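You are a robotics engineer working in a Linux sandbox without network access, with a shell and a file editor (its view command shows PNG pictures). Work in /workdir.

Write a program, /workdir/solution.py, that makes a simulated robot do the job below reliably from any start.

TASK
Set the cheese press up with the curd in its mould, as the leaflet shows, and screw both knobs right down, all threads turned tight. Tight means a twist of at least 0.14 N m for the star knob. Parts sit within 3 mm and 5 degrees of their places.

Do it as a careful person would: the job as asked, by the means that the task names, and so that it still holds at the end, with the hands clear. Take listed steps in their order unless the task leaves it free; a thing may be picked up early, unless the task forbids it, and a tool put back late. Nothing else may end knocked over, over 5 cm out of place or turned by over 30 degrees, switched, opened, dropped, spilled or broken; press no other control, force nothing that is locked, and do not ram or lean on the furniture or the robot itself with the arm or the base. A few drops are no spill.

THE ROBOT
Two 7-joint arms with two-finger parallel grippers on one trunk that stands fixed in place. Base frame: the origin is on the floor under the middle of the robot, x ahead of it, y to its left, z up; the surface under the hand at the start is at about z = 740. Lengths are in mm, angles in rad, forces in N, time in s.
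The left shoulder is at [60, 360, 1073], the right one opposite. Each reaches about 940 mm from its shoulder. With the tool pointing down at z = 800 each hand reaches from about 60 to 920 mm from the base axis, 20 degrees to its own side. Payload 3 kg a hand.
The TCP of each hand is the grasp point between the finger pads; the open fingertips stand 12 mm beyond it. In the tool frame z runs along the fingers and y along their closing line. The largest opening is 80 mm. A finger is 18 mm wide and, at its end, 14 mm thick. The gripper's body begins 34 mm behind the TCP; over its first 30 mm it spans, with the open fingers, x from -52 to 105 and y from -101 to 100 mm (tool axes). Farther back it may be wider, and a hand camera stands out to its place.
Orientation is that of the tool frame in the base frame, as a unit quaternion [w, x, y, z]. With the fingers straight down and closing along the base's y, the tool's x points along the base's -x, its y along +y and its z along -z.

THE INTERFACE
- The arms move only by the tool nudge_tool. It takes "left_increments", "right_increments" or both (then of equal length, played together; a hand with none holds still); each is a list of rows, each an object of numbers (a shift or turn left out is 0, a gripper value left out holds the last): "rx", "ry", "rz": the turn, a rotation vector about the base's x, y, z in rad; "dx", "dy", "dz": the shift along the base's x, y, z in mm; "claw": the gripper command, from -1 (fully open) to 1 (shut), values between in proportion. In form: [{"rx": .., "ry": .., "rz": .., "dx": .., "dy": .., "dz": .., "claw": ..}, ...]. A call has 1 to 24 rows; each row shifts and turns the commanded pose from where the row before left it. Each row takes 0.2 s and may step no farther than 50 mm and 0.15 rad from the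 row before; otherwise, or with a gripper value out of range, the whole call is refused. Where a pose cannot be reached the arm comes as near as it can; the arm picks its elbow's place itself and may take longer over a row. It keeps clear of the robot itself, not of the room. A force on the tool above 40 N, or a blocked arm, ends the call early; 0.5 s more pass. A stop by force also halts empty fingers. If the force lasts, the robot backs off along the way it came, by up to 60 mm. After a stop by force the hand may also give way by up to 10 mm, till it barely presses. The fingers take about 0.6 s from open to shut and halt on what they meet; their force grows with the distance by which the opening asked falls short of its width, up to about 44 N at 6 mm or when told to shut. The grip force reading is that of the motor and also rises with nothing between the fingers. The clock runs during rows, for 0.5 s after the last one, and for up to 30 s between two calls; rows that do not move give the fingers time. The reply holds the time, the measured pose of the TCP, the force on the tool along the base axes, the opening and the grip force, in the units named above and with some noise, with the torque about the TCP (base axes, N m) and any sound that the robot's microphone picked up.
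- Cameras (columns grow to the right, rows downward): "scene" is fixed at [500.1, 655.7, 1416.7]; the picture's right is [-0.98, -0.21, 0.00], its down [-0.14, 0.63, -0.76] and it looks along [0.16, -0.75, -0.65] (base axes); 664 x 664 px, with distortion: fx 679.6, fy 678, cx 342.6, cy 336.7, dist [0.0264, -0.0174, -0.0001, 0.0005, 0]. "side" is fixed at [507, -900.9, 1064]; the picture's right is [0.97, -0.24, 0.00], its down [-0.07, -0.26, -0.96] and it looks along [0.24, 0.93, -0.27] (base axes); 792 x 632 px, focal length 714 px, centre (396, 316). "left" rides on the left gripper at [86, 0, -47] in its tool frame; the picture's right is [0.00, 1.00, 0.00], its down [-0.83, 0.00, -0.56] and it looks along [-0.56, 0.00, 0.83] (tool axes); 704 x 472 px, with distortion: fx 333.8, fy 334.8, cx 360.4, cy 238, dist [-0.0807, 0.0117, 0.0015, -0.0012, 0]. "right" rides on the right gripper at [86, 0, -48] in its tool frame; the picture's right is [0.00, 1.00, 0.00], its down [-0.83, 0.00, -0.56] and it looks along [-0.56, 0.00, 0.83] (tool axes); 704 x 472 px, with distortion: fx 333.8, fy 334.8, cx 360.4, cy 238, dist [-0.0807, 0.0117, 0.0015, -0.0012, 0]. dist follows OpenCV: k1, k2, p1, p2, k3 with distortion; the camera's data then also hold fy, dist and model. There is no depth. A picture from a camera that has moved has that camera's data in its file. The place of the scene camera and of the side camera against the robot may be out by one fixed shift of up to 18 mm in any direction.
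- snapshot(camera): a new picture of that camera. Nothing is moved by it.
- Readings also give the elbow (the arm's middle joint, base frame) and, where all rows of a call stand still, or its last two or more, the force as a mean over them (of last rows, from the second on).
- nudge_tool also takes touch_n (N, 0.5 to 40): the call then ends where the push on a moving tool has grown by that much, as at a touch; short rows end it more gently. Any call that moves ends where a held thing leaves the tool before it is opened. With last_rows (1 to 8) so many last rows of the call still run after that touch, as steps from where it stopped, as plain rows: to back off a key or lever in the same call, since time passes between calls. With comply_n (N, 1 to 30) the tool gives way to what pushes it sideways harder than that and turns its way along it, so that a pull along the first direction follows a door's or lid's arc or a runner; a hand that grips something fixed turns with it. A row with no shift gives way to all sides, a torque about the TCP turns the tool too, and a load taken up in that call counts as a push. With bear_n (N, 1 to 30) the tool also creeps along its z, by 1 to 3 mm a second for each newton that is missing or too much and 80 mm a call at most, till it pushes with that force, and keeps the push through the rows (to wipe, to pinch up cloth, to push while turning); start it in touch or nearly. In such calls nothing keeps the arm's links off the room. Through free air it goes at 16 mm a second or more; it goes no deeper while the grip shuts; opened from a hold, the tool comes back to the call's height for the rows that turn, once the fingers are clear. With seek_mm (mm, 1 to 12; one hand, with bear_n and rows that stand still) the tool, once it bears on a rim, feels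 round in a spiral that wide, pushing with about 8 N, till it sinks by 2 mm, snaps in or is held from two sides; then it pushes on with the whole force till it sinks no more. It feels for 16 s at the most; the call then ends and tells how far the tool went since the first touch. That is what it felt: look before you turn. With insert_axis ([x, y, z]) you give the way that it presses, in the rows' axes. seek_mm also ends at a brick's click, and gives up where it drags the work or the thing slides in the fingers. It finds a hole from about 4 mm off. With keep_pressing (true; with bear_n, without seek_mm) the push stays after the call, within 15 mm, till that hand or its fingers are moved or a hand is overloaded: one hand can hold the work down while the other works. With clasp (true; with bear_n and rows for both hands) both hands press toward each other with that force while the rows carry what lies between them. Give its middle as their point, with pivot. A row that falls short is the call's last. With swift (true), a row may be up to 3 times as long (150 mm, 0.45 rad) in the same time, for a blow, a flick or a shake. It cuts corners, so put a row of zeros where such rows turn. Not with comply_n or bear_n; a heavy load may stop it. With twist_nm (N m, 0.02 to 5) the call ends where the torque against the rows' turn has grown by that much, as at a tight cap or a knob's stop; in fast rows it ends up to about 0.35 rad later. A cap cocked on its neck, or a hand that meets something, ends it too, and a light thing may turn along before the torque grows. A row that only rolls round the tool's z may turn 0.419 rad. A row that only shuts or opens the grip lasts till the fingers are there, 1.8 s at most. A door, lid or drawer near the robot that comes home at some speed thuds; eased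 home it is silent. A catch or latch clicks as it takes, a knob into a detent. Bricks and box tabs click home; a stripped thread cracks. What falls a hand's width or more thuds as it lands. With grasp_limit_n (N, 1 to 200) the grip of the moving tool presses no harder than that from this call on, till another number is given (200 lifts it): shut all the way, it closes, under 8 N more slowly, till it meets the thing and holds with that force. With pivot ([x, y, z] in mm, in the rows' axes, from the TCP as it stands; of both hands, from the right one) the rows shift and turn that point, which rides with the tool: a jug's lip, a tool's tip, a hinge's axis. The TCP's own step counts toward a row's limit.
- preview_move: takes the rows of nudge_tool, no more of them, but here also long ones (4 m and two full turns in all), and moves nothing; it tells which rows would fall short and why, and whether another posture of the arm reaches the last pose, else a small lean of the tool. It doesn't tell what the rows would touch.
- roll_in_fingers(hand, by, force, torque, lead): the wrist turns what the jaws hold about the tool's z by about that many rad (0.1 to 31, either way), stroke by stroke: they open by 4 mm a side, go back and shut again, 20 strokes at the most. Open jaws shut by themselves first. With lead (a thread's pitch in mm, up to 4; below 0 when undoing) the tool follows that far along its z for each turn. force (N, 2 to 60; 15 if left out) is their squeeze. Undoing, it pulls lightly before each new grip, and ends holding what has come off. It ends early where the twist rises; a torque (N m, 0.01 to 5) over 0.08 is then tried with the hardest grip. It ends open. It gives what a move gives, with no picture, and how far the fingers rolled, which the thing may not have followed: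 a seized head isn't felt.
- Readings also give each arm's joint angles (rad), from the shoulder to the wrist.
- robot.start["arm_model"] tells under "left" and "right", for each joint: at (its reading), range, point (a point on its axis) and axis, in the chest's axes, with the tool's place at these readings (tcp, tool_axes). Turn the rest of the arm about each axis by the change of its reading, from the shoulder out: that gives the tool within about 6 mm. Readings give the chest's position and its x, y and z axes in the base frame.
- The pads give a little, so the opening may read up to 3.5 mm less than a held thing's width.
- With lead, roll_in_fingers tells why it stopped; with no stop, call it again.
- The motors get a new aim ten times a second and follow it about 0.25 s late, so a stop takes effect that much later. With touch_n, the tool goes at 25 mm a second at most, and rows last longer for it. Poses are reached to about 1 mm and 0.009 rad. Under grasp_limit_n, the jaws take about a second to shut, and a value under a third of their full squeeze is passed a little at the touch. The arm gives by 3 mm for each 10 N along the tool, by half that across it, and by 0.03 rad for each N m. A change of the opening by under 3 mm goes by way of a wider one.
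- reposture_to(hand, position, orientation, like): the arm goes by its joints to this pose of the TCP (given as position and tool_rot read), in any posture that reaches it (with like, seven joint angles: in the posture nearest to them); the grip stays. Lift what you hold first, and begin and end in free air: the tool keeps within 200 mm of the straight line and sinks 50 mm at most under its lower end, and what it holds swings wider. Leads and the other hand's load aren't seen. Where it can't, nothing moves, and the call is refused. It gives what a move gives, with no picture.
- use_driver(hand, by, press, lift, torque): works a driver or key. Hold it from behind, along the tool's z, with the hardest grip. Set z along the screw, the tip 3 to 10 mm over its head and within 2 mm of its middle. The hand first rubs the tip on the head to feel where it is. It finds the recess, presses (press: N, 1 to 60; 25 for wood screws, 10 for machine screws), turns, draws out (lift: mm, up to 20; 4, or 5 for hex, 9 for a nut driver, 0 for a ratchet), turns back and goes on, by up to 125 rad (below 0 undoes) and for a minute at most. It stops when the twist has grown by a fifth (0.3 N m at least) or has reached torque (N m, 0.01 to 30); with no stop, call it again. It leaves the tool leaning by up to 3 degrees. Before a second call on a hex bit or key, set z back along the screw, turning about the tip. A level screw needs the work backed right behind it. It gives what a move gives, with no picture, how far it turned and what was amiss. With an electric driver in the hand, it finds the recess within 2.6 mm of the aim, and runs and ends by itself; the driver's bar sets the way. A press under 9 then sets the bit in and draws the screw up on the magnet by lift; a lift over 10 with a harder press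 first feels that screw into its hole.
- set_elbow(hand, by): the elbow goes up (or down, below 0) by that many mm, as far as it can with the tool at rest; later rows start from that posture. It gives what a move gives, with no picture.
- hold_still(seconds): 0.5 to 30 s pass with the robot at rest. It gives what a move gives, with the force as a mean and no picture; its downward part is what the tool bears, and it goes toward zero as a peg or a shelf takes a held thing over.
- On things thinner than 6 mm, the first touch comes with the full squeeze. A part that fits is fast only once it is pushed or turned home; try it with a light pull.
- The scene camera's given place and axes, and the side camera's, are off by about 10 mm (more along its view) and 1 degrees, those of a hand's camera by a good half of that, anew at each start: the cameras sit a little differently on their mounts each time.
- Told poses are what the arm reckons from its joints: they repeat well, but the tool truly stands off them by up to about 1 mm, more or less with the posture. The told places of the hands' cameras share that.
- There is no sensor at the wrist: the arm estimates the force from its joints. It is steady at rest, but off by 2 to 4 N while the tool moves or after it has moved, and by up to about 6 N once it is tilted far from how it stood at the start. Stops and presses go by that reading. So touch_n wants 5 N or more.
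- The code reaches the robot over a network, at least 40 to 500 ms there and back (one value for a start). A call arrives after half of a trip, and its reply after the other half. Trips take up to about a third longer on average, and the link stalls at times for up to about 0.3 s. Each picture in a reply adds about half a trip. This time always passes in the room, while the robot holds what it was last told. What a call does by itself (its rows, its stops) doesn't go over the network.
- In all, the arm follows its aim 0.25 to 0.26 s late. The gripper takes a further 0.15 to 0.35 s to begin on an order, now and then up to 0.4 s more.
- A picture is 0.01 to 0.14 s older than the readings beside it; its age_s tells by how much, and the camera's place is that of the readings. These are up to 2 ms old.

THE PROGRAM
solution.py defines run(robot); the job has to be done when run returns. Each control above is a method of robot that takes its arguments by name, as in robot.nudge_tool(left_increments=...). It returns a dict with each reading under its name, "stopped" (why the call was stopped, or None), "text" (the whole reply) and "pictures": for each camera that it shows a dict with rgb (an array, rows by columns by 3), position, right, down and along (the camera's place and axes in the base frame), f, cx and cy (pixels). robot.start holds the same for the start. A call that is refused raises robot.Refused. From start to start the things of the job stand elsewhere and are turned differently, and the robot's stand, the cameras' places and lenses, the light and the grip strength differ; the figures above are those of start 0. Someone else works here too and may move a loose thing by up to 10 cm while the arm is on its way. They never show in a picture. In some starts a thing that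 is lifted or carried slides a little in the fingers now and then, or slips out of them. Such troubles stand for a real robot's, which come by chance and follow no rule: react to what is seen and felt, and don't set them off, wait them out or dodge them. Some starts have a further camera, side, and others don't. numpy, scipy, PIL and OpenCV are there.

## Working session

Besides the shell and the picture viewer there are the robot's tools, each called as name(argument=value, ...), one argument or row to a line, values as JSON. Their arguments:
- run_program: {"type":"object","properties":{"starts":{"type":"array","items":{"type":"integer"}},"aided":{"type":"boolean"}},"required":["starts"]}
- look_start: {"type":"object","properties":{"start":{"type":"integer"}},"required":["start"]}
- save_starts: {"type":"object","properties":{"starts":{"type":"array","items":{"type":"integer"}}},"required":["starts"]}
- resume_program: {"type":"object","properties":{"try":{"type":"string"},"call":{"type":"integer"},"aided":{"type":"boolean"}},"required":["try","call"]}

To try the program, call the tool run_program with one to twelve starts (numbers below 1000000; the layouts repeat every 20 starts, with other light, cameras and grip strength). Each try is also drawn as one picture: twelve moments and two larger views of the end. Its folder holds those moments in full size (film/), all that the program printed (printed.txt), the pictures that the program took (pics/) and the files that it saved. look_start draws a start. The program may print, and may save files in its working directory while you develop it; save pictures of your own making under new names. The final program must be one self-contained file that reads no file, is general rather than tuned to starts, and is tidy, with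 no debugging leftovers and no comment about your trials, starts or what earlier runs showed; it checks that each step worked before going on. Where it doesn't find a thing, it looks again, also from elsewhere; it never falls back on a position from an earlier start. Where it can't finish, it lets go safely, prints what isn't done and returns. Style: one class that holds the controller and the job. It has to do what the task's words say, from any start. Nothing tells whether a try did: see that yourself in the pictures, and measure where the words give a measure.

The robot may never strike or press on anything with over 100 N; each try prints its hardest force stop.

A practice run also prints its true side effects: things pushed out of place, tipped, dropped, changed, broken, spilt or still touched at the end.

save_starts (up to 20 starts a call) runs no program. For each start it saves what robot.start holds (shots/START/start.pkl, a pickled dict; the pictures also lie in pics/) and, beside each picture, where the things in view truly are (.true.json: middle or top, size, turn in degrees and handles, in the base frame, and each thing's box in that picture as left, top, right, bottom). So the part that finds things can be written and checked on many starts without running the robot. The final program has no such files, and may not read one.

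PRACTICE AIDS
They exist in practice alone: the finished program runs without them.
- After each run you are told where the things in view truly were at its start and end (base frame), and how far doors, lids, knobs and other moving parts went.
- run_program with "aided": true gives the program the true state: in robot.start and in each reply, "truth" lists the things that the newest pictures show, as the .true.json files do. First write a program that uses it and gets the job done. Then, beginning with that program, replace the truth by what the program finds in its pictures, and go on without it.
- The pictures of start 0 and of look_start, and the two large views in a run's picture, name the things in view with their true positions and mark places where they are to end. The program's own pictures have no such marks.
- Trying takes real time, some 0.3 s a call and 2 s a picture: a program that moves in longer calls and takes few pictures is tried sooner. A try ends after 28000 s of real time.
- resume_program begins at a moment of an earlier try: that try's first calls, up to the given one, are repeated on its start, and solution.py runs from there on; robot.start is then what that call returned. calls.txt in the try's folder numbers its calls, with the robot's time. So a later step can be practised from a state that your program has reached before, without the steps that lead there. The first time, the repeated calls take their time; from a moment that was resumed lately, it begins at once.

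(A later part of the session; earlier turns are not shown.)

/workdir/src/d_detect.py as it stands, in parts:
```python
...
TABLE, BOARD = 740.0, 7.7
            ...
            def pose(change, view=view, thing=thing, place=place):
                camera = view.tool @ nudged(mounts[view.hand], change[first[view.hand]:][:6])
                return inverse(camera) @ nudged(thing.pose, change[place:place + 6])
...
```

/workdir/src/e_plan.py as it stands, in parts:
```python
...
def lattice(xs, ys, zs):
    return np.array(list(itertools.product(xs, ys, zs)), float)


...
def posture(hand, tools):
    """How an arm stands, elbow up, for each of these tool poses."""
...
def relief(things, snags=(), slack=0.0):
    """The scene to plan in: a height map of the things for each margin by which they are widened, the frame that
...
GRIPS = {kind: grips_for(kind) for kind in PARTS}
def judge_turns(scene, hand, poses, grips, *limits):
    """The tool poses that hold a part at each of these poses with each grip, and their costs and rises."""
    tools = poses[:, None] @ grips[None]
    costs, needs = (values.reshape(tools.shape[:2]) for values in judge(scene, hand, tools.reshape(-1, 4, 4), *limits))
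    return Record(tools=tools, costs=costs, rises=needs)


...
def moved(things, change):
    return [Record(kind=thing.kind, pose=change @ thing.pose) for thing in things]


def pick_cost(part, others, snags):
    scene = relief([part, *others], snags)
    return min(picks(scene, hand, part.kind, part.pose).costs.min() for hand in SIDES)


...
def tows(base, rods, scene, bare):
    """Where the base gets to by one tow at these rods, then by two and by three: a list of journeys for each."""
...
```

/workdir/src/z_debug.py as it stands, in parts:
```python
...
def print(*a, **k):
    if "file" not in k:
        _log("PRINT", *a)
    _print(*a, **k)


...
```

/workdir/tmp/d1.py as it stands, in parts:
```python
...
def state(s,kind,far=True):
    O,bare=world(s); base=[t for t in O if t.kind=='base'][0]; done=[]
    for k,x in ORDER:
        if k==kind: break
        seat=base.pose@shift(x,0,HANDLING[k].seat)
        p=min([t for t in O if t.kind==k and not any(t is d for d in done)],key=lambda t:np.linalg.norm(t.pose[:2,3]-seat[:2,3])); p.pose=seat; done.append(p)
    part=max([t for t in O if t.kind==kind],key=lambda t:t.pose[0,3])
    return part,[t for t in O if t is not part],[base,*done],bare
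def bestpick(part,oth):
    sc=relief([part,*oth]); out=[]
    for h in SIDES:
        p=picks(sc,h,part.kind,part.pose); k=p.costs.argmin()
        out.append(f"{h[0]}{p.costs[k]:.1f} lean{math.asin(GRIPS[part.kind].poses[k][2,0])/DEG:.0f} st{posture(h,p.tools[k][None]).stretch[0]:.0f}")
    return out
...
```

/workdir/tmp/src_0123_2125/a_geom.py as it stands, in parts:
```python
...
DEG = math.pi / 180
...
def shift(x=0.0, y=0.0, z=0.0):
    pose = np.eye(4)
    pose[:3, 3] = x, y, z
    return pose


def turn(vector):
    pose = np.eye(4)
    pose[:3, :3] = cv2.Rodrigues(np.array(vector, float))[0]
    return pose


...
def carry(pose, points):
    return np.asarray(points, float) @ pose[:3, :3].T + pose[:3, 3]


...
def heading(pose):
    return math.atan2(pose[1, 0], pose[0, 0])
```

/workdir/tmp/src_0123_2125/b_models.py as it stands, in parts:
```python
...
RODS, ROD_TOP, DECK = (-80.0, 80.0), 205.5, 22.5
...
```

```bash
cd /workdir; cat tmp/plan1.py; cat tmp/d1.py; cat tmp/d3.py; cat tmp/top.py; cat tmp/rv.py
```

```text
from fing import *
import time,sys
ORDER=[('tray',0),('mould',0),('curd',0),('follower',0),('pusher',0),('oak bar',0),('spring',-80),('spring',80),('red bar',0),('collar',-80),('collar',80),('knob',-80),('knob',80)]
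def world(s):
    TP=tposes(s); sh={5:-100,3:-50,6:-50,11:-50,18:-100,7:100,13:100,14:200,15:100,8:50,10:50,19:50}.get(s,0)
    O=[Record(kind=k,pose=T) for k,T,t in TP if k not in PARTS]
    for t in O:
        if t.kind=='base': t.pose[2,3]=TABLE
    if not any(t.kind=='peg board' for t in O): O.append(Record(kind='peg board',pose=shift(750,-315+sh,740)@turn(-Z*math.pi/2)))
    if not any(t.kind=='square board' for t in O): O.append(Record(kind='square board',pose=shift(750,245+sh,740)))
    O.append(Record(kind='leaflet',pose=shift(905 if s==8 else 919,{0:-62,1:-21,2:-12,3:-63,4:-35,5:-152,6:-83,7:65,8:39,9:-22,10:17,11:-83}.get(s,-30+sh),741)@RESTS['leaflet'][0].pose))
    G=list(O)
    for k,T,t in TP:
        if k in PARTS: O.append(Record(kind=k,pose=resting(k,RESTS[k][0],T,G,(0,0))))
    bare=np.ones(MAP_SIZE,bool); bare[:520-380]=0; bare[:805-380,800+405+sh:]=0; bare[:,:800-620+sh]=0; bare[:,800+620+sh:]=0; bare[1040-380:]=0
    return O,bare.ravel()
def simulate(O,bare):
    base=[t for t in O if t.kind=='base'][0]; out=[]; done=[]; ok=True
    for k,x in ORDER:
        o=k[:3]+':'
        for it in range(12):
            seat=base.pose@shift(x,0,HANDLING[k].seat)
            part=min([t for t in O if t.kind==k and not any(t is d for d in done)],key=lambda t:np.linalg.norm(t.pose[:2,3]-seat[:2,3])); oth=[t for t in O if t is not part]
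            p=plan_move(part,seat,oth,bare,[]); g=inverse(part.pose)@p.tool
            if k=='knob':
                st=plan_strokes(relief(oth),base.pose@shift(x,0,KNOB_DOWN))
                if not np.isfinite(st.cost): p.cost=math.inf
            if p.cost>24:
                d=k.endswith('bar') and plan_drag(part,oth,bare,[])
                if d:
                    o+=f"DRAG{d.path[-1][:2,3].round()}n{len(d.path)}>"; part.pose=resting(k,RESTS[k][0],d.path[-1]@part.pose,oth,(0,0)); continue
                press=[base,*done]
                w=plan_tow(press,[r for r in RODS if k!='knob' or r>=x],part,seat,[t for t in oth if not any(t is d for d in press)],bare,[])
                if w:
                    new=w.path[-1]@base.pose; o+=f"TOW{w.hand[0]}{w.cost:.0f}{(new-base.pose)[:2,3].round()}{heading(w.path[-1])/DEG:.0f}>"
                    for t in press: t.pose=w.path[-1]@t.pose
                    continue
                if not np.isfinite(p.cost):
                    c=plan_clearing([t for t in oth if t.kind in PARTS and not any(t is d for d in done)],[base.pose,part.pose],O,bare,[])
                    if c:
                        o+=f"CLEAR{c.part.kind[:3]}@{c.spot[0,3]:.0f},{c.spot[1,3]:.0f}>"; c.part.pose=c.spot; continue
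                    o+='STUCK'; ok=False; break
            o+=f"{p.hand[0].upper()}{p.cost:.0f}"+(f"<{math.asin(g[2,0])/DEG:.0f}" if abs(g[2,0])>.01 else '')
            if p.spot is None: break
            part.pose=p.spot; o+=f"@{p.spot[0,3]:.0f},{p.spot[1,3]:.0f}>"
        else: o+='LOOP'; ok=False
        if p.spot is None and np.isfinite(p.cost):
            w=seatings(relief(oth),p.hand,k,seat,g[None])
            if w.rises[0]>1 and k=='oak bar': o+=f"d{w.rises[0]:.0f}"
            if k=='knob': o+=f"({st.hand[0]}{st.cost:.0f}<{math.asin(st.grip[2,0])/DEG:.0f},{(st.high-st.low)/DEG:.0f})"
        part.pose=seat; done.append(part); out.append(o)
    return ok,' '.join(out)
if __name__=='__main__':
  for s in [int(a) for a in sys.argv[1:]] or range(20):
    t0=time.time(); ok,o=simulate(*world(s))
    print(s,'%.0fs'%(time.time()-t0),o,flush=True)
from plan1 import *
def state(s,kind,far=True):
    O,bare=world(s); base=[t for t in O if t.kind=='base'][0]; done=[]
    for k,x in ORDER:
        if k==kind: break
        seat=base.pose@shift(x,0,HANDLING[k].seat)
        p=min([t for t in O if t.kind==k and not any(t is d for d in done)],key=lambda t:np.linalg.norm(t.pose[:2,3]-seat[:2,3])); p.pose=seat; done.append(p)
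    part=max([t for t in O if t.kind==kind],key=lambda t:t.pose[0,3])
    return part,[t for t in O if t is not part],[base,*done],bare
def bestpick(part,oth):
    sc=relief([part,*oth]); out=[]
    for h in SIDES:
        p=picks(sc,h,part.kind,part.pose); k=p.costs.argmin()
        out.append(f"{h[0]}{p.costs[k]:.1f} lean{math.asin(GRIPS[part.kind].poses[k][2,0])/DEG:.0f} st{posture(h,p.tools[k][None]).stretch[0]:.0f}")
    return out
if __name__=='__main__':
  for s,k in ((4,'pusher'),(14,'collar'),(15,'spring'),(1,'collar'),(11,'collar'),(6,'pusher'),(17,'pusher'),(8,'spring'),(11,'spring'),(18,'spring'),(2,'oak bar'),(14,'oak bar'),(19,'oak bar'),(18,'oak bar')):
    part,oth,press,bare=state(s,k)
    print(s,k,part.pose[:3,3].round(),'tilt %.0f'%(angle_between(part.pose[:3,2],Z)/DEG),[round(math.hypot(*(part.pose[:2,3]-SHOULDERS[h][:2]))) for h in SIDES],bestpick(part,oth),'| no press',bestpick(part,[t for t in oth if not any(t is d for d in press)]),'| alone',bestpick(part,[]))
  for k in GRIPS: print(k,sorted(set(np.round(np.arcsin(GRIPS[k].poses[:,2,0])/DEG).astype(int).tolist())))
  for lean in range(0,61,6):
    t=shift(700,-360,TABLE)@grip_pose(1.5,lean*DEG)@np.eye(4)
    for flip in (0,1):
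        g=turn(flip*math.pi*Z)@grip_pose(1.5,(lean if flip else -lean)*DEG)
        xs=np.arange(700,1000,1.0); T=np.array([shift(x,-360,TABLE)@g for x in xs]); a=posture('right',T)
        k=np.searchsorted(a.stretch,712); k2=np.searchsorted(a.stretch,718)
        print(lean,flip,'reach',xs[k]-60,xs[k2]-60,'axis',g[:3,2].round(2),'roll %.2f flex %.2f'%(a.roll[k],a.flex[k]),'wrist z %.0f'%(a.wrist[k,2]-TABLE),'rise',rises(relief([]),'right',T[k][None],40)[0].round(1),end=' | ')
    print()
from d1 import *
bar,others,press,bare=state(2,'oak bar'); snags=[]
scene, grips, way = relief(others, snags), GRIPS[bar.kind], RESTS[bar.kind][0]
tops = carry(bar.pose, lattice(steps(-84, 84, 28), [0], [SHAPES[bar.kind].height]))
leans = (FULL_CIRCLE[::2, None] @ np.array([grip_pose(0, lean * DEG) for lean in range(0, 43, 6)])).reshape(-1, 4, 4)
presses = np.vstack([shift(*top) @ leans for top in tops])
level = (shift(*bar.pose[:3, 3]) @ turn(heading(bar.pose) * Z) @ grips.turns[:, None] @ grips.poses[::2]).reshape(-1, 4, 4)
def rough_cost(path):
    costs = np.minimum(*(strain(hand, path[-1] @ level) for hand in SIDES)) + np.tile(grips.costs[::2], 2)
    return costs.min() + len(path) / 6
for path in sorted(slides(bar, others, bare), key=rough_cost)[:40:4]:
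    there = Record(kind=bar.kind, pose=resting(bar.kind, way, path[-1] @ bar.pose, others, (0, 0)))
    h=best_hold(scene, path, presses, 4)
    print(path[-1][:2,3],len(path),round(rough_cost(path),1),round(pick_cost(there, others, snags),1),h.cost)
T=presses[np.isfinite(strain('right',presses))]
for p in path[::2]:
    a=posture('right',p@T); print(p[:2,3],a.stretch.round()[-10:],a.flex.round(2)[-10:],a.twist.round(1)[-10:])
from plan1 import *
def draw(O,s,sc=0.62):
    m=relief(O); h=np.full(MAP_SIZE.prod(),TABLE,np.float32)
    for t in O:
        p=carry(t.pose,SHAPES[t.kind].skin); np.maximum.at(h,map_cells(p),p[:,2].astype(np.float32))
    h=cv2.dilate(h.reshape(MAP_SIZE),np.ones((3,3),np.uint8))
    im=cv2.applyColorMap(np.uint8(np.clip(np.sqrt(h-TABLE)*17,0,255)),cv2.COLORMAP_TURBO)
    for t in O:
        if t.kind in PARTS: cv2.putText(im:=im,'',(0,0),0,1,0)
    im=np.ascontiguousarray(im[120:660,150:1400][::-1,::-1])
    def px(p): return int(1400-1-(p[1]+800)),int(660-1-(p[0]-380))
    for t in O:
        if t.kind in PARTS: cv2.putText(im,t.kind[:3]+'%d,%d'%tuple(t.pose[:2,3]),px(t.pose[:3,3]),0,0.6,(255,255,255),1)
    for hand in SIDES: cv2.circle(im,px(SHOULDERS[hand]),775,(200,200,200),1)
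    cv2.putText(im,str(s),(10,40),0,1.4,(255,255,255),2)
    return cv2.resize(im,None,fx=sc,fy=sc,interpolation=cv2.INTER_AREA)
if __name__=='__main__':
    L=[int(a) for a in sys.argv[1:]]; ims=[draw(world(s)[0],s) for s in L]
    if len(ims)%2: ims.append(0*ims[0])
    cv2.imwrite('tmp/m1.png',np.vstack([np.hstack(ims[k:k+2]) for k in range(0,len(ims),2)]))
from dev import *
import json
def load_run(run):
    d=glob.glob(f'/workdir/runs/{run}*')[0]; D=pickle.load(open(d+'/looks.pkl','rb')); D['dir']=d
    if D['bare'] is not None: D['bare']=np.unpackbits(D['bare'])[:MAP_SIZE.prod()]>0
    return D
def get(D,call):
    LL=[l for l in D['looks'] if 'view' in l]; k=[l['call'] for l in LL].index(call); L=LL[k]; v=Record(**L['view'])
    F=sorted([f for f in glob.glob(f"{D['dir']}/pics/*.png") if f.endswith(('left.png','right.png'))],key=lambda f:int(os.path.basename(f).split('_')[0])); f=F[len(F)-len(LL)+k]
    v.rgb=cv2.imread(f)[:,:,::-1]; im=cv2.transform(np.asarray(v.rgb,np.float32),OPPONENT); im[...,1:]=cv2.GaussianBlur(im[...,1:],(0,0),0.7); v.image=im
    return v,Record(**L['state'])
def state(D,call):
    return Record(**[l for l in D['looks'] if l['call']<=call][-1]['state'])
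def items(v,S,only=None):
    back=inverse(v.camera); T=[]
    for t in S.things:
        pose=v.tool@S.held.grip if S.held and t is S.held.part else t.pose
        if only is None or t.kind in only: T.append((SHAPES[t.kind],back@pose))
    return [(s,p,[fingers_in(v)]+[o for o in T if o[1] is not p]) for s,p in T]
def full(v,its,gamma=0.8):
    im=(255*(v.rgb[:,:,::-1]/255.)**gamma).astype(np.uint8).copy()
    for shape,pose,bl in its:
        t=trace(v,shape,pose,bl,3)
        if t is None: continue
        ok=(t.strength*np.exp(-0.5*(t.places/0.8)**2)).max(1)
        for (x,y),o in zip(t.pixels,ok): cv2.circle(im,(int(x*16),int(y*16)),12,(0,255,0) if o>0.4 else (255,0,255),-1,cv2.LINE_AA,4)
    return im[::-1,::-1]
if __name__=='__main__':
    D=load_run(sys.argv[1]); ims=[]
    for a in sys.argv[2:]:
        raw=a.endswith('r'); v,S=get(D,int(a.rstrip('r'))); ims.append(full(v,[] if raw else items(v,S)))
    grid(ims,'tmp/m1.png',min(2,len(ims)),1.0 if len(ims)<=4 else 0.75)
```

```bash
cd /workdir; cat src/a_geom.py src/b_models.py src/c_vision.py
```

```text
"""Assembles the cheese press as its leaflet shows and screws both knobs down.

Every thing is known by a small solid model. Models are fitted to the edges in the hand
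cameras' pictures, both where they lie and while they are held; grips and paths are chosen
against the same models. Lengths are in mm, angles in rad, poses are 4 x 4 matrices.
"""
import collections
import contextlib
import itertools
import math
from types import SimpleNamespace as Record

import cv2
import numpy as np
from numpy.linalg import inv as inverse
from scipy.optimize import linprog
from scipy.spatial.transform import Rotation

# ---------------------------------------------------------------- geometry

X, Y, Z = np.eye(3)
DEG = math.pi / 180


def unit(v):
    return v / np.maximum(np.linalg.norm(v, axis=-1, keepdims=True), 1e-9)


def wrap(angle):
    return (angle + math.pi) % (2 * math.pi) - math.pi


def shift(x=0.0, y=0.0, z=0.0):
    pose = np.eye(4)
    pose[:3, 3] = x, y, z
    return pose


def turn(vector):
    pose = np.eye(4)
    pose[:3, :3] = cv2.Rodrigues(np.array(vector, float))[0]
    return pose


def turn_between(a, b):
    """The shortest turn that takes direction a to direction b."""
    axis = np.cross(a, b)
    return turn(unit(axis) * math.atan2(np.linalg.norm(axis), np.dot(a, b)))


def turn_vector(pose):
    return Rotation.from_matrix(pose[:3, :3]).as_rotvec()


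def angle_between(a, b):
    return math.atan2(np.linalg.norm(np.cross(a, b)), np.dot(a, b))


def carry(pose, points):
    return np.asarray(points, float) @ pose[:3, :3].T + pose[:3, 3]


def nudged(pose, change):
    """The pose shifted by change[:3] and turned about its own origin by change[3:6]."""
    moved = turn(change[3:6]) @ pose
    moved[:3, 3] = pose[:3, 3] + change[:3]
    return moved


def difference(start, end):
    """The change for which nudged(start, change) is end."""
    return np.r_[end[:3, 3] - start[:3, 3], turn_vector(end @ inverse(start))]


def heading(pose):
    return math.atan2(pose[1, 0], pose[0, 0])


# ---------------------------------------------------------------- solid models

def circle(radius, z, x=0.0, y=0.0, gap=2.0):
    """Points and tangents along a level circle."""
    angles = np.linspace(0, 2 * math.pi, max(10, int(2 * math.pi * radius / gap)), endpoint=False)
    cos, sin = np.cos(angles), np.sin(angles)
    return np.c_[x + radius * cos, y + radius * sin, z + 0 * cos, -sin, cos, 0 * cos]


def line(a, b, gap=2.0):
    """Points and tangents along a straight edge."""
    a, b = np.array(a, float), np.array(b, float)
    count = max(2, int(np.linalg.norm(b - a) / gap))
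    share = (np.arange(count)[:, None] + 0.5) / count
    return np.c_[a + share * (b - a), np.tile(unit(b - a), (count, 1))]


def rectangle(half_x, half_y, z, gap):
    corners = [(half_x, half_y, z), (-half_x, half_y, z), (-half_x, -half_y, z), (half_x, -half_y, z)]
    return np.vstack([line(corners[k - 1], corners[k], gap) for k in range(4)])


def block_edges(half_x, half_y, low, high, gap):
    posts = [line((x, y, low), (x, y, high), gap) for x in (-half_x, half_x) for y in (-half_y, half_y)]
    return np.vstack([rectangle(half_x, half_y, low, gap), rectangle(half_x, half_y, high, gap)] + posts)


def steps(low, high, gap):
    return np.linspace(low, high, max(2, math.ceil(abs(high - low) / gap) + 1))


def box_skin(low, high, gap):
    """Points all over the faces of a box."""
    spans = [steps(a, b, gap) for a, b in zip(low, high)]
    faces = [np.meshgrid(*[span[[0, -1]] if k == axis else span for k, span in enumerate(spans)]) for axis in range(3)]
    return np.vstack([np.stack(face, -1).reshape(-1, 3) for face in faces])


def tube_skin(x, y, bore, outer, low, high, gap):
    """Points all over the ends and the outer wall of a tube."""
    rings = [(r, z) for r in steps(bore, outer, gap) for z in (low, high)] + [(outer, z) for z in steps(low, high, gap)]
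    return np.vstack([circle(r, z, x, y, gap)[:, :3] for r, z in rings])


def model(edges, tubes=(), boxes=(), walls=(), wire=None, **facts):
    """tubes: x, y, bore radius, outer radius, low z, high z. boxes: low corner, high corner.
    walls: x, y, radius, low z, high z of the round walls whose outline shows against the ground.
    wire: points and tangents along the middle of a spring's wire."""
    skin = [tube_skin(*tube, 1.5) for tube in tubes] + [box_skin(*box, 1.8) for box in boxes]
    return Record(edges=np.vstack(edges), tubes=np.array(tubes, float).reshape(-1, 6), walls=list(walls), wire=wire,
                  boxes=np.array(boxes, float).reshape(-1, 2, 3), skin=np.vstack(skin or [np.zeros((0, 3))]), **facts)


def star(radius, z):
    angles = np.linspace(0, 2 * math.pi, 60, endpoint=False)
    reach = radius + 1.45 * np.cos(6 * angles)
    points = np.c_[reach * np.cos(angles), reach * np.sin(angles), z + 0 * angles]
    return np.c_[points, unit(np.roll(points, -1, 0) - np.roll(points, 1, 0))]


def coil(radius, heights):
    """A spring's wire, by its heights after 0, 1, 6 and 7 turns."""
    turns = np.linspace(0, 7, 182)
    points = np.c_[radius * np.cos(2 * math.pi * turns), radius * np.sin(2 * math.pi * turns),
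                   np.interp(turns, (0, 1, 6, 7), heights)]
    return model([np.zeros((0, 6))], wire=np.c_[points, unit(np.gradient(points, axis=0))])


def six_around(radius):
    return [(radius * math.cos(k * math.pi / 3), radius * math.sin(k * math.pi / 3)) for k in range(6)]


def beside_spout(edges):
    return edges[(edges[:, 1] > 0) | (np.abs(edges[:, 0]) > 12)]


def bar_model(half_x, half_y, height):
    return model([block_edges(half_x, half_y, 0, height, 4.0)]
                 + [circle(4.9, z, x, gap=1.3) for x in RODS for z in (0, height)],
                 boxes=[((-half_x, -half_y, 0), (half_x, half_y, height))], height=height, radius=100.0)


def board_model(half_x, half_y, pegs=()):
    """The pegs are too faint to tell which way round a board lies, so they count at both sides."""
    return model([rectangle(half_x, half_y, 7.7, 8.0)], [(k * x, k * y, 0, 3.6, 8, 20) for x, y in pegs for k in (-1, 1)],
                 [((-half_x, -half_y, 0), (half_x, half_y, 7.7))], height=8.0, radius=175.0)


WIRE = 1.55
RODS, ROD_TOP, DECK = (-80.0, 80.0), 205.5, 22.5
BASE_PINS = [(-15, -55), (15, -55), (-39.7, 39.7), (39.7, 39.7)]
SPOUT = [line((x, -53, 10), (x, -72, 10)) for x in (-11, -8, 8, 11)] + [line((-10.5, -74, 3), (10.5, -74, 3))]
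TRAY_TUBES = [(0, 0, 48.9, 52, 0, 17.1), (0, 0, 0, 52, 0, 3)] + [(x, y, 0, r, 0, z) for x, y in six_around(35.5)
                                                                 for r, z in ((2.7, 8), (1.4, 9.5))]
TRAY_MARKS = model(SPOUT + [circle(2.7, z, x, y, 1.5) for x, y in six_around(35.5) for z in (3, 8)], TRAY_TUBES,
                   walls=[(x, y, 2.7, 3, 8) for x, y in six_around(35.5)])
COIL = coil(6.3, (1.55, 3.75, 26.25, 28.45))

# Each origin is the middle of the underside. The tray's spout and the base's close pins lie along -y.
SHAPES = {
    "base": model(
        [rectangle(109.8, 67.2, 22.2, 6.0)] + [circle(2.9, DECK, x, y) for x, y in BASE_PINS]
        + [circle(r, z, x) for x in RODS for r, z in ((3.0, 205.3), (3.9, 179.7), (7.8, 25.2))],
        [(x, 0, 0, r, DECK, z) for x in RODS for r, z in ((3.9, 203.8), (3.0, 205.3), (7.8, 25.2))]
        + [(x, y, 0, 2.9, DECK, 30.5) for x, y in BASE_PINS], [((-109.8, -67.2, 0), (109.8, 67.2, 22.2))],
        [(x, 0, 3.9, low, high) for x in RODS for low, high in ((30, 179), (181, 203))],
        height=DECK, radius=130.0),
    "rod top": model([circle(3.0, 205.3, gap=0.8), circle(3.9, 203.8, gap=0.8), circle(3.9, 179.7, gap=1.0)],
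                     [(0, 0, 0, 3.9, 150, 203.8), (0, 0, 0, 3.0, 150, 205.3)],
                     walls=[(0, 0, 3.9, 181, 203), (0, 0, 3.9, 160, 179)], height=ROD_TOP, radius=4.0),
    "tray": model(
        [beside_spout(circle(r, z, gap=gap)) for r, z, gap in ((52, 17.1, 3), (48.9, 17.1, 3), (52, 0, 6), (48.9, 3, 8))]
        + SPOUT + [circle(2.7, 8, x, y)[::2] for x, y in six_around(35.5)], TRAY_TUBES,
        [((-11, -74, 0), (11, -50, 3)), ((-11, -72, 0), (-8, -50, 10)), ((8, -72, 0), (11, -50, 10))],
        [(0, 0, 52, 0, 17)], height=17.1, radius=75.0),
    "mould": model([circle(r, z) for r in (32, 29.3) for z in (0, 64)], [(0, 0, 29.3, 32, 0, 64)],
                   walls=[(0, 0, 32, 0, 64)], height=64.0, radius=32.0),
    "curd": model([circle(24, 48), circle(27.1, 45), circle(27.1, 2.8)],
                  [(0, 0, 0, 27.1, 2.8, 45), (0, 0, 0, 24, 0, 48)], walls=[(0, 0, 27.1, 3, 45)], height=48.0, radius=27.0),
    "follower": model([circle(28, 7.4), circle(28, 1), circle(6.7, 27.6), circle(7.9, 26), circle(7.9, 7.4)],
                      [(0, 0, 0, 28, 0.9, 7.4), (0, 0, 0, 7.9, 0, 26), (0, 0, 0, 6.7, 0, 27.6)],
                      walls=[(0, 0, 28, 1, 7.4), (0, 0, 7.9, 8, 26)], height=27.6, radius=28.0),
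    "pusher": model([circle(r, z, gap=1.5) for r, z in ((17.8, 35), (8.5, 34.3), (17.8, 0), (8.5, 0.7))],
                    [(0, 0, 8.5, 17.8, 0.7, 34.3), (0, 0, 9.3, 17.8, 0, 35)], walls=[(0, 0, 17.8, 0, 35)],
                    height=35.0, radius=18.0),
    "oak bar": bar_model(97.7, 20.0, 17.7),
    "spring": model([circle(r, z, gap=1.3) for r, z in ((7.8, 28), (4.8, 28), (7.8, 2), (4.8, 2))],
                    [(0, 0, 4.8, 7.8, 2, 28)], walls=[(0, 0, 7.8, 2, 28)], height=30.0, radius=8.0),
    "red bar": bar_model(95.9, 11.9, 11.7),
    "collar": model([circle(r, z, gap=1.0) for r, low in ((11, 0), (5.5, 0), (4.5, 1.1)) for z in (low, 9 - low)],
                    [(0, 0, 4.5, 11, 1.1, 7.9), (0, 0, 5.5, 11, 0, 9)], walls=[(0, 0, 11, 0, 9)],
                    height=9.0, radius=11.0),
    "knob": model([star(15, 18.8), star(16.5, 17.2), star(16.5, 7.2)]
                  + [circle(r, z, gap=1.3) for r, z in ((7.55, 18.8), (4.25, 18), (8.7, 0))],
                  [(0, 0, 5.2, 15, 7.2, 18.4), (0, 0, 4.25, 8.7, 0, 18)]
                  + [(x, y, 0, 5, 7.2, 17.2) for x, y in six_around(12.9)],
                  walls=[(0, 0, 8.7, 0, 7)], height=18.8, radius=18.0),
    "square board": board_model(124.8, 124.8),
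    "peg board": board_model(114.9, 129.8, [(-80, -30), (-25, -30)]),
    "leaflet": model([line((0, -218, 0), (0, 218, 0), 8.0)] + [line((0, y, 0), (200, y, 0), 8.0) for y in (-218, 218)],
                     boxes=[((0, -218, -3), (320, 218, 0))], height=0.0, radius=220.0),
}


def pad_marks(opening):
    """The edges of the dark finger pads, in the tool's frame."""
    marks = [((8.75, 9.2, -4.5), (8.75, 9.2, 7.5)), ((7.75, 8.26, -5.66), (-7.75, 8.26, -5.66)),
             ((-8.75, 1, -5.66), (-8.75, 7.5, -5.66)), ((6.34, 1, 11.24), (6.34, 8.5, 11.24)),
             ((-8.75, -0.13, -4.5), (-8.75, -0.13, 0))]
    return model([line(*[(x, side * (opening / 2 + y), z) for x, y, z in mark], gap=1.0)
                  for side in (-1, 1) for mark in marks])


def fingers(opening):
    """The two fingers as boxes in the tool's frame."""
    boxes = []
    for side, (half, inner, outer, back, front) in itertools.product((-1, 1), (
            (8.8, 0, 14, -5.7, 9.5), (6.8, 0, 14, 9.5, 12.2), (9.5, 8, 21, -14, -5.7), (10.5, 13, 27, -34, -14))):
        near, far = sorted((side * (opening / 2 + inner), side * (opening / 2 + outer)))
        boxes.append(((-half, near, back), (half, far, front)))
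    return Record(tubes=np.zeros((0, 6)), boxes=np.array(boxes), wire=None)


# ---------------------------------------------------------------- fitting models to pictures

CAMERA_MOUNT = shift(86, 0, -47.5) @ turn(-0.5973 * Y) @ turn(math.pi / 2 * Z)
OPPONENT = np.array([[1 / 3, 1 / 3, 1 / 3], [0.9, -0.9, 0.0], [0.35, 0.35, -0.7]], np.float32)


def make_view(hand, picture, position, opening):
    """A picture in brightness and two colour channels, with the pose of the tool that took it."""
    axes = np.array([picture["right"], picture["down"], picture["along"]], float).T
    tool = shift(*position)
    tool[:3, :3] = Rotation.from_matrix(axes @ CAMERA_MOUNT[:3, :3].T).as_matrix()
    image = cv2.transform(np.asarray(picture["rgb"], np.float32), OPPONENT)
    image[..., 1:] = cv2.GaussianBlur(image[..., 1:], (0, 0), 0.7)
    return Record(hand=hand, tool=tool, opening=opening, image=image, camera=tool @ CAMERA_MOUNT, load=[],
                  focus=np.array([picture["f"], picture.get("fy", picture["f"])]),
                  centre=np.array([picture["cx"], picture["cy"]]),
                  dist=np.array(picture.get("dist", np.zeros(5)), float))


def project(view, points):
    """Pixels of points given in the camera's frame."""
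    depth = np.maximum(points[..., 2], 1.0)
    x, y = np.clip(points[..., 0] / depth, -2, 2), np.clip(points[..., 1] / depth, -2, 2)
    k1, k2, p1, p2, k3 = view.dist
    r2 = x * x + y * y
    radial = 1 + r2 * (k1 + r2 * (k2 + r2 * k3))
    return np.stack([x * radial + 2 * p1 * x * y + p2 * (r2 + 2 * x * x),
                     y * radial + 2 * p2 * x * y + p1 * (r2 + 2 * y * y)], -1) * view.focus + view.centre


def in_picture(view, pixels, margin=4):
    rows, columns = view.image.shape[:2]
    return ((pixels[..., 0] > margin) & (pixels[..., 0] < columns - 1 - margin)
            & (pixels[..., 1] > margin) & (pixels[..., 1] < rows - 1 - margin))


def sample(view, pixels):
    return cv2.remap(view.image, pixels.astype(np.float32), None, cv2.INTER_LINEAR, borderMode=cv2.BORDER_REPLICATE)


def hidden(shape, points, eye, grown=-0.15):
    """Which points the shape hides from the eye; all three are in the shape's frame."""
    ray = eye - points
    length = np.linalg.norm(ray, axis=1)
    ray = ray / length[:, None]
    ray[np.abs(ray) < 1e-9] = 1e-9
    blocked = np.zeros(len(points), bool)
    for low, high in shape.boxes:
        a, b = (low - grown - points) / ray, (high + grown - points) / ray
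        blocked |= np.minimum(np.maximum(a, b).min(1), length) > np.maximum(np.minimum(a, b).max(1), 0) + 0.2
    flat = np.maximum((ray[:, :2] ** 2).sum(1), 1e-12)
    for x, y, bore, outer, low, high in shape.tubes:
        offset = points[:, :2] - (x, y)
        middle = -(offset * ray[:, :2]).sum(1) / flat
        miss = (offset ** 2).sum(1) - middle ** 2 * flat
        half = np.sqrt(np.maximum((outer + grown) ** 2 - miss, 0) / flat)
        a, b = (low - grown - points[:, 2]) / ray[:, 2], (high + grown - points[:, 2]) / ray[:, 2]
        enter = np.maximum(np.maximum(np.minimum(a, b), middle - half), 0)
        leave = np.minimum(np.minimum(np.maximum(a, b), middle + half), length)
        inside = leave - enter
        if bore > 0:
            half = np.sqrt(np.maximum((bore - grown) ** 2 - miss, 0) / flat)
            inside -= np.maximum(np.minimum(leave, middle + half) - np.maximum(enter, middle - half), 0)
        blocked |= inside > 0.2
    if shape.wire is not None:
        middles = shape.wire[:, :3]
        ahead = ray @ middles.T - (ray * points).sum(1, keepdims=True)
        apart = (points ** 2).sum(1, keepdims=True) - 2 * points @ middles.T + (middles ** 2).sum(1)
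        blocked |= ((ahead > 0) & (apart - ahead ** 2 < (WIRE + grown) ** 2)).any(1)
    return blocked


def edges_from(shape, eye):
    """The shape's sharp edges and the outlines of its round walls, as they stand for this eye."""
    found = [shape.edges]
    if shape.wire is not None:
        across = WIRE * unit(np.cross(shape.wire[:, 3:], eye - shape.wire[:, :3]))
        found += [shape.wire + np.c_[side * across, 0 * across] for side in (-1, 1)]
    for x, y, radius, low, high in shape.walls:
        bearing = math.atan2(eye[1] - y, eye[0] - x)
        spread = math.acos(min(1.0, radius / max(math.hypot(eye[0] - x, eye[1] - y), 1e-6)))
        for angle in (bearing - spread, bearing + spread) if spread > 0.3 else ():
            foot = (x + radius * math.cos(angle), y + radius * math.sin(angle))
            found.append(line((*foot, low), (*foot, high), max(1.0, (high - low) / 20)))
    return np.vstack(found)


def trace(view, shape, pose, blockers, reach):
    """Looks across each visible edge of the shape for edges in the picture, up to reach pixels off.
    pose is the shape's, and blockers are (shape, pose) pairs, all in the camera's frame."""
    eye = inverse(pose)[:3, 3]
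    edges = edges_from(shape, eye)
    edges = edges[~hidden(shape, edges[:, :3], eye)]
    points = carry(pose, edges[:, :3])
    pixels = project(view, points)
    along = project(view, points + 0.1 * edges[:, 3:] @ pose[:3, :3].T) - pixels
    scale = np.linalg.norm(along, axis=1) * points[:, 2] / (0.1 * view.focus[0])
    keep = in_picture(view, pixels) & (points[:, 2] > 20) & (scale > 0.3)
    for other, where in blockers:
        back = inverse(where)
        keep &= ~hidden(other, carry(back, points), back[:3, 3], 0.4)
    if keep.sum() < 6:
        return None
    pixels, along = pixels[keep], unit(along[keep])
    normals = along[:, ::-1] * (1, -1)
    offsets = np.arange(-reach - 1, reach + 1.01, 0.5)
    grid = pixels[:, None] + offsets[:, None] * normals[:, None]
    profile = sum(sample(view, grid + side * along[:, None]) for side in (-0.9, 0.0, 0.9)) / 3
    slope = np.linalg.norm(profile[:, 3:] - profile[:, :-3], axis=2) / 1.5
    contrast = slope / (0.5 * (profile[:, 3:, 0] + profile[:, :-3, 0]) + 30)
    left, middle, right = slope[:, :-2], slope[:, 1:-1], slope[:, 2:]
    nearby = cv2.dilate(slope, np.ones((1, 11), np.uint8))[:, 1:-1]
    strength = contrast[:, 1:-1] ** 2
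    strength = strength / (strength + 0.03 ** 2) * ((middle > left) & (middle >= right) & (middle > 0.35 * nearby))
    places = offsets[2:-3] + 0.25 + 0.25 * (right - left) / np.maximum(2 * middle - left - right, 1e-6)
    best = np.argsort(-strength, axis=1)[:, :6]
    return Record(points=edges[keep, :3], pixels=pixels, normals=normals, reach=reach,
                  places=np.take_along_axis(places, best, 1), strength=np.take_along_axis(strength, best, 1))


def linearise(sights, change, reach):
    """Traces every sight, and gives how far each edge point moves across its edge for each parameter."""
    traces = []
    for sight in sights:
        pose = sight.pose(change)
        found = trace(sight.view, sight.shape, pose, sight.blockers, reach)
        if found is None:
            continue
        found.rates = np.zeros((len(found.points), len(change)))
        for k in sight.depends:
            moved = carry(sight.pose(change + 1e-4 * np.eye(len(change))[k]), found.points)
            found.rates[:, k] = ((project(sight.view, moved) - found.pixels) * found.normals).sum(1) / 1e-4
        traces.append(found)
    if not traces:
        return None
    joined = {key: np.vstack([getattr(t, key) for t in traces]) for key in ("rates", "places", "strength")}
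    weights = np.concatenate([np.full(len(t.points), min(1.0, 40 / len(t.points))) for t in traces])
    return Record(weights=weights, **joined)


def agreement(traced, step, width):
    """For each edge point and picture edge near it, how well they meet after a step of the parameters."""
    misses = (traced.rates @ step)[:, None] - traced.places
    return misses, traced.strength * np.exp(-0.5 * (misses / width) ** 2)


def search(sights, change, spread, reach):
    """A random search for the parameters that lay most edge points on picture edges."""
    draws = np.random.default_rng(0).standard_normal((5, 700, len(change)))
    for scale, width in ((1.0, 1.6), (0.4, 1.2)):
        traced = linearise(sights, change, reach)
        if traced is None:
            break
        offsets = np.arange(-reach, reach + 0.01, 0.5)
        table = (traced.strength[:, :, None] * np.exp(-0.5 * ((offsets - traced.places[:, :, None]) / width) ** 2))
        table = np.pad(table.max(1) - 0.5 * table.max(1).mean(1, keepdims=True), ((0, 0), (1, 1)))
        seeds, rows = np.zeros((1, len(change))), np.arange(len(table))
        for draw, narrowing in zip(draws, (0.7, 0.35, 0.2, 0.1, 0.05)):
            steps = np.vstack([seeds, np.resize(seeds, draw.shape) + draw * spread * scale * narrowing])
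            cells = np.clip(np.rint(2 * (steps @ traced.rates.T + reach) + 1), 0, table.shape[1] - 1).astype(int)
            score = table[rows, cells].mean(1) - 0.004 * (((change + steps) / spread) ** 2).sum(1)
            seeds = steps[np.argsort(-score)[:max(1, int(60 * narrowing))]]
        change = change + seeds[0]
    return change


def fit(sights, spread, reach=0, change=None):
    """Fits parameters, each known to about its spread, so that the models' edges meet the pictures'.
    Gives them and the share of the visible edge points that then lie on an edge."""
    spread = np.maximum(np.array(spread, float), 1e-6)
    change = np.zeros(len(spread)) if change is None else change
    if reach:
        change = search(sights, change, spread, reach)
    for widths in ((2.0, 1.5, 1.2, 1.0), (1.0, 0.8, 0.7, 0.6), (0.6, 0.6, 0.6)):
        traced = linearise(sights, change, 5)
        if traced is None:
            return change, 0.0
        step = np.zeros(len(spread))
        for width in widths:
            misses, meets = agreement(traced, step, width)
            shares = meets / (meets.sum(1, keepdims=True) + 0.15) * (traced.weights / (0.6 * width) ** 2)[:, None]
            normal = traced.rates.T @ (traced.rates * shares.sum(1, keepdims=True)) + np.diag(spread ** -2.0)
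            step -= np.linalg.solve(normal, traced.rates.T @ (shares * misses).sum(1) + (change + step) / spread ** 2)
        change = change + step
    return change, float(agreement(traced, step, 0.8)[1].max(1).sum() / (len(traced.places) + 3))


def fit_widely(sights, spread, tries, enough, reach=12):
    """Fits from several starting points, until one gives a good enough share. Gives the best."""
    seeds = np.random.default_rng(1).uniform(-1.8, 1.8, (tries, len(spread))) * spread
    best = None
    for seed in seeds * np.minimum(1, np.arange(tries) / 4)[:, None]:
        found = fit(sights, spread, reach, seed)
        if best is None or found[1] > best[1] + 0.02:
            best = found
        if best[1] >= enough:
            break
    return best


def pad_sight(view, mount, first=0):
    """The finger pads in a view; six parameters from the first on move the camera on its mount."""
    return Record(view=view, shape=pad_marks(view.opening), blockers=[], depends=range(first, first + 6),
                  pose=lambda change: inverse(nudged(mount, change[first:first + 6])))


def mount_from_pads(views):
    """How a camera sits on its hand, by where it sees the finger pads."""
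    sights, found = [pad_sight(view, CAMERA_MOUNT) for view in views], []
    for size, tries in ((5, 60), (9, 300), (15, 1200)):
        spread = np.array([size, 0.7 * size, size, 0.007, 0.007, 0.007])
        found.append(fit(sights, spread, 0, fit_widely(sights[::2], spread, tries, 0.85, 16)[0]))
        if found[-1][1] > 0.8:
            break
    return nudged(CAMERA_MOUNT, max(found, key=lambda entry: entry[1])[0])
```

```bash
cd /workdir; export OMP_NUM_THREADS=1; python3 tmp/top.py 15 14; time python3 tmp/plan1.py 15
```

```text
15 56s tra:L5<-10 mou:L1<6 cur:L2 fol:L0<6 pus:L0 oak:R2<12d24 spr:R1 spr:CLEARkno@670,-200>CLEARcol@710,-240>STUCK red:R1<-6 col:R0 col:R2<18 kno:R0(l3<-0,120) kno:L3<18(l3<-0,120)
real	0m57.317s
user	0m55.264s
sys	0m1.999s
```

View /workdir/tmp/m1.png

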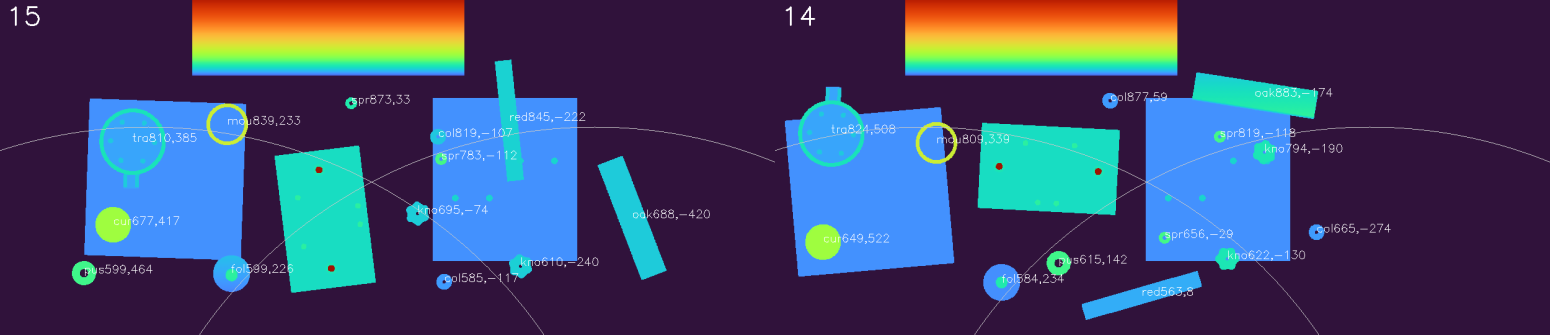

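```bash
cd /workdir; export OMP_NUM_THREADS=1; cat > tmp/d4.py <<'EOF'
from d1 import *
part,oth,press,bare=state(15,'spring')
base=press[0].pose
others=[t for t in oth if not any(t is d for d in press)]
print(base[:3,3],heading(base)/DEG,[(t.kind,t.pose[:2,3].round()) for t in others])
for h in (-20,-10,0,10,20,35):
  for x in (640,680,720):
    row=[]
    for y in (-30,-15,0,15,30):
        ch=shift(x,y,TABLE)@turn((h*DEG+ (math.pi if abs(heading(base))>1.6 else 0))*Z)@inverse(base)
        row.append(round(pick_cost(part,[*moved(press,ch),*others],[]),1))
    print(h,x,row,flush=True)
for t in others:
    if t.kind=='knob' and t.pose[0,3]>680: t.pose=shift(670,-200,747.7)
    if t.kind=='collar' and t.pose[0,3]<600: t.pose=shift(710,-240,747.7)
scene=relief([part,*others])
for k,J in enumerate(tows(base,RODS,scene,bare)):
    R=np.array([carry(j.change@base,lattice(RODS,[0],[0]))[:,:2].ravel() for j in J])
    o=np.argsort(R[:,1]+R[:,3])[:6]
    print(k,len(J)); print(R[o].round())
EOF
python3 tmp/d4.py
```

```text
[686.  75. 740.] 7.0 [('peg board', array([ 750., -215.])), ('square board', array([750., 333.])), ('leaflet', array([919.,  70.])), ('red bar', array([ 845., -222.])), ('spring', array([ 783., -112.])), ('collar', array([ 585., -117.])), ('collar', array([ 819., -107.])), ('knob', array([695., -74.])), ('knob', array([ 610., -240.]))]
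-20 640 [np.float64(inf), np.float64(inf), np.float64(inf), np.float64(inf), np.float64(inf)]
-20 680 [np.float64(inf), np.float64(inf), np.float64(inf), np.float64(inf), np.float64(inf)]
-20 720 [np.float64(inf), np.float64(inf), np.float64(inf), np.float64(inf), np.float64(inf)]
-10 640 [np.float64(inf), np.float64(inf), np.float64(inf), np.float64(inf), np.float64(inf)]
-10 680 [np.float64(inf), np.float64(inf), np.float64(inf), np.float64(inf), np.float64(inf)]
-10 720 [np.float64(inf), np.float64(inf), np.float64(inf), np.float64(inf), np.float64(inf)]
0 640 [np.float64(inf), np.float64(inf), np.float64(inf), np.float64(inf), np.float64(inf)]
0 680 [np.float64(inf), np.float64(inf), np.float64(inf), np.float64(inf), np.float64(inf)]
0 720 [np.float64(inf), np.float64(inf), np.float64(inf), np.float64(inf), np.float64(inf)]
10 640 [np.float64(inf), np.float64(inf), np.float64(inf), np.float64(inf), np.float64(inf)]
10 680 [np.float64(inf), np.float64(inf), np.float64(inf), np.float64(inf), np.float64(inf)]
10 720 [np.float64(inf), np.float64(inf), np.float64(inf), np.float64(inf), np.float64(inf)]
20 640 [np.float64(inf), np.float64(inf), np.float64(inf), np.float64(inf), np.float64(inf)]
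20 680 [np.float64(inf), np.float64(inf), np.float64(inf), np.float64(inf), np.float64(inf)]
20 720 [np.float64(inf), np.float64(inf), np.float64(inf), np.float64(inf), np.float64(inf)]
35 640 [np.float64(inf), np.float64(inf), np.float64(inf), np.float64(inf), np.float64(inf)]
35 680 [np.float64(inf), np.float64(inf), np.float64(inf), np.float64(inf), np.float64(inf)]
35 720 [np.float64(inf), np.float64(inf), np.float64(inf), np.float64(inf), np.float64(inf)]
0 87
[[560. -45. 697.  36.]
 [647.  34. 798. -20.]
 [568. -27. 710.  47.]
 [610.  39. 760. -15.]
 [574.  43. 722. -17.]
 [602. -25. 741.  54.]]
1 1411
[[555. -30. 714. -14.]
 [612. -22. 772. -19.]
 [581. -17. 741. -23.]
 [645. -20. 805. -20.]
 [667. -17. 827. -21.]
 [579. -25. 738. -12.]]
2 679
[[550. -29. 710. -16.]
 [554. -37. 711.  -6.]
 [589. -28. 748. -13.]
 [593. -27. 751.  -3.]
 [570. -34. 725.   7.]
 [551. -40. 701.  15.]]
```

```bash
cd /workdir; export OMP_NUM_THREADS=1; cat > tmp/d4.py <<'EOF'
from d1 import *
part,oth,press,bare=state(15,'spring')
base=press[0].pose
others=[t for t in oth if not any(t is d for d in press)]
print(part.pose[:3,3],bestpick(part,others),bestpick(part,[]))
for h in (-20,0,20,60,90):
  for x in (600,680,760):
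    row=[]
    for y in (-90,-75,-60,-45,-30,-15,0,200,230,260):
        ch=shift(x,y,TABLE)@turn((h*DEG)*Z)@inverse(base)
        row.append(float(round(pick_cost(part,[*moved(press,ch),*others],[]),1)))
    print(h,x,row,flush=True)
sc=relief([part,*others]); f=judge_turns(sc,'left',part.pose@GRIPS['spring'].turns,GRIPS['spring'].poses,25,4,0.5,60)
T=f.tools[np.isfinite(f.costs)]; a=posture('left',T)
for k,t in enumerate(T): print(t[:3,2].round(2),t[:3,0].round(2),a.wrist[k].round(),a.stretch[k].round(),a.inner[k].round(2),a.forearm[k].round(2),f.costs[np.isfinite(f.costs)][k].round(1))
EOF
python3 tmp/d4.py; ls shots | head -30; cat shots/15/pics/*scene.true.json | head -c 2500
```

```text
[873.  33. 740.] ['l5.0 lean36 st708', 'rinf lean-30 st753'] ['l5.0 lean36 st708', 'rinf lean-30 st753']
-20 600 [5.0, 5.0, 5.0, 5.6, 8.6, inf, inf, inf, 6.3, 5.0]
-20 680 [5.0, 5.6, 8.6, inf, inf, inf, inf, 8.2, 5.0, 5.0]
-20 760 [11.3, inf, inf, inf, inf, inf, inf, 7.2, 5.0, 5.0]
0 600 [5.0, 5.1, 5.6, 7.1, 8.6, inf, inf, 7.2, 5.0, 5.0]
0 680 [5.0, 6.5, inf, inf, inf, inf, inf, 9.3, 5.0, 5.0]
0 760 [inf, inf, inf, inf, inf, inf, inf, 6.3, 5.0, 5.0]
20 600 [5.6, 5.6, 7.1, inf, inf, inf, inf, 8.7, 5.7, 5.0]
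20 680 [inf, inf, inf, inf, inf, inf, inf, inf, 7.8, 5.0]
20 760 [inf, inf, inf, inf, inf, inf, inf, 9.3, 6.3, 5.0]
60 600 [inf, inf, inf, inf, inf, inf, inf, inf, inf, 12.0]
60 680 [8.7, inf, inf, inf, inf, inf, inf, inf, inf, 9.3]
60 760 [inf, inf, inf, inf, inf, inf, inf, inf, inf, 7.8]
90 600 [9.0, inf, inf, inf, inf, inf, inf, inf, inf, inf]
90 680 [inf, inf, inf, inf, inf, inf, inf, inf, inf, 9.3]
90 760 [inf, inf, inf, inf, inf, inf, inf, inf, inf, 6.7]
[ 0.54 -0.23 -0.81] [ 0.74 -0.32  0.59] [693. 105. 884.] 708.0 [-0.35 -0.93  0.03] [ 0.74 -0.3  -0.6 ] 8.0
[ 0.57 -0.13 -0.81] [ 0.79 -0.18  0.59] [696. 107. 887.] 710.0 [-0.5  -0.84 -0.22] [ 0.75 -0.3  -0.59] 8.1
[ 0.59 -0.03 -0.81] [ 0.81 -0.04  0.59] [700.  99. 896.] 713.0 [-0.57 -0.73 -0.38] [ 0.77 -0.31 -0.55] 8.7
[ 0.67 -0.04 -0.74] [ 0.74 -0.04  0.67] [697. 112. 885.] 709.0 [-0.62 -0.58 -0.53] [ 0.75 -0.29 -0.6 ] 8.6
[ 0.66  0.08 -0.74] [0.74 0.09 0.67] [696.  91. 896.] 713.0 [-0.61 -0.51 -0.6 ] [ 0.77 -0.32 -0.55] 9.3
0
1
10
11
12
13
14
15
16
17
18
19
2
3
4
5
6
7
8
9
{"time_s": 0.0, "things": [{"name": "cheese press base", "centre": [686.0, 75.0, 843.0], "size": [220.0, 135.0, 206.0], "yaw": 7.0, "tilt": 0, "foot_top_z": [740.0, 946.0], "box": [356, 238, 502, 389]}, {"name": "whey tray", "centre": [800.0, 386.0, 757.0], "size": [104.0, 126.0, 18.0], "yaw": -92.0, "tilt": 0, "foot_top_z": [748.0, 766.0], "box": [512, 228, 581, 271]}, {"name": "cheese mould", "centre": [839.0, 233.0, 780.0], "size": [64.0, 64.0, 64.0], "yaw": 126.0, "tilt": 0, "foot_top_z": [748.0, 812.0], "box": [524, 270, 572, 322]}, {"name": "fresh curd", "centre": [677.0, 417.0, 772.0], "size": [54.0, 54.0, 48.0], "yaw": -92.0, "tilt": 0, "foot_top_z": [748.0, 796.0], "box": [475, 197, 506, 231]}, {"name": "cheese follower", "centre": [598.0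, 226.0, 758.0], "size": [56.0, 56.0, 28.0], "yaw": 26.0, "tilt": 9, "foot_top_z": [738.0, 778.0], "box": [401, 257, 431, 280]}, {"name": "pusher block", "centre": [599.0, 464.0, 757.0], "size": [36.0, 36.0, 35.0], "yaw": 113.0, "tilt": 0, "foot_top_z": [740.0, 775.0], "box": [452, 184, 471, 208]}, {"name": "oak pressure bar", "centre": [688.0, -420.0, 749.0], "size": [196.0, 40.0, 18.0], "yaw": 21.0, "tilt": 0, "foot_top_z": [740.0, 758.0], "box": [199, 580, 361, 636]}, {"name": "red cross bar", "centre": [845.0, -222.0, 754.0], "size": [192.0, 24.0, 12.0], "yaw": -174.0, "tilt": 0, "foot_top_z": [748.0, 760.0], "box": [386, 492, 531, 561]}, {"name": "press spring", "centre": [783.0, -112.0, 763.0], "size": [16.0, 16.0, 30.0], "yaw": -5.0, "tilt": 0, "foot_top_z": [748.0, 778.0], "box": [437, 432, 450, 450]}, {"name": "brass collar", "centre": [585.0, -117.0, 744.0], "size": [22.0, 21.0, 9.0], "yaw": -155.0, "tilt": 0, "foot_top_z": [740.0, 749.0], "box": [317, 393, 331, 407]}, {"name": "press spring", "centre": [873.0, 33.0, 755.0], "size": [16.0, 16.0, 30.0], "yaw": 57.0, "tilt": 0, "foot_top_z": [740.0, 770.0], "box": [523, 386, 538, 404]}, {"name": "brass collar", "centre": [819.0, -107.0, 752.0], "size": [22.0, 21.0, 9.0], "yaw": -5.0, "tilt": 0, "foot_top_z": [748.0, 757.0], "box": [459, 444, 475, 460]}, {"name": "star knob", "centre": [695.0, -74.0, 749.0], "size": [35.0, 35.0, 19.0], "yaw": -146.0, "tilt": 0, "foot_top_z": [740.0, 759.0], "box": [387, 393, 410, 415]}, {"name": "star knob", "centre": [610.0, -240.0, 750.0], "size": [35.0, 35.0, 19.0], "yaw": -22.0, "tilt": 7, "foot_top_z": [738.0, 762.0], "box": [286, 453, 310, 478]}, {"name": "press spring board", "centre": [750.0, -215.0, 750.0], "size":
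```

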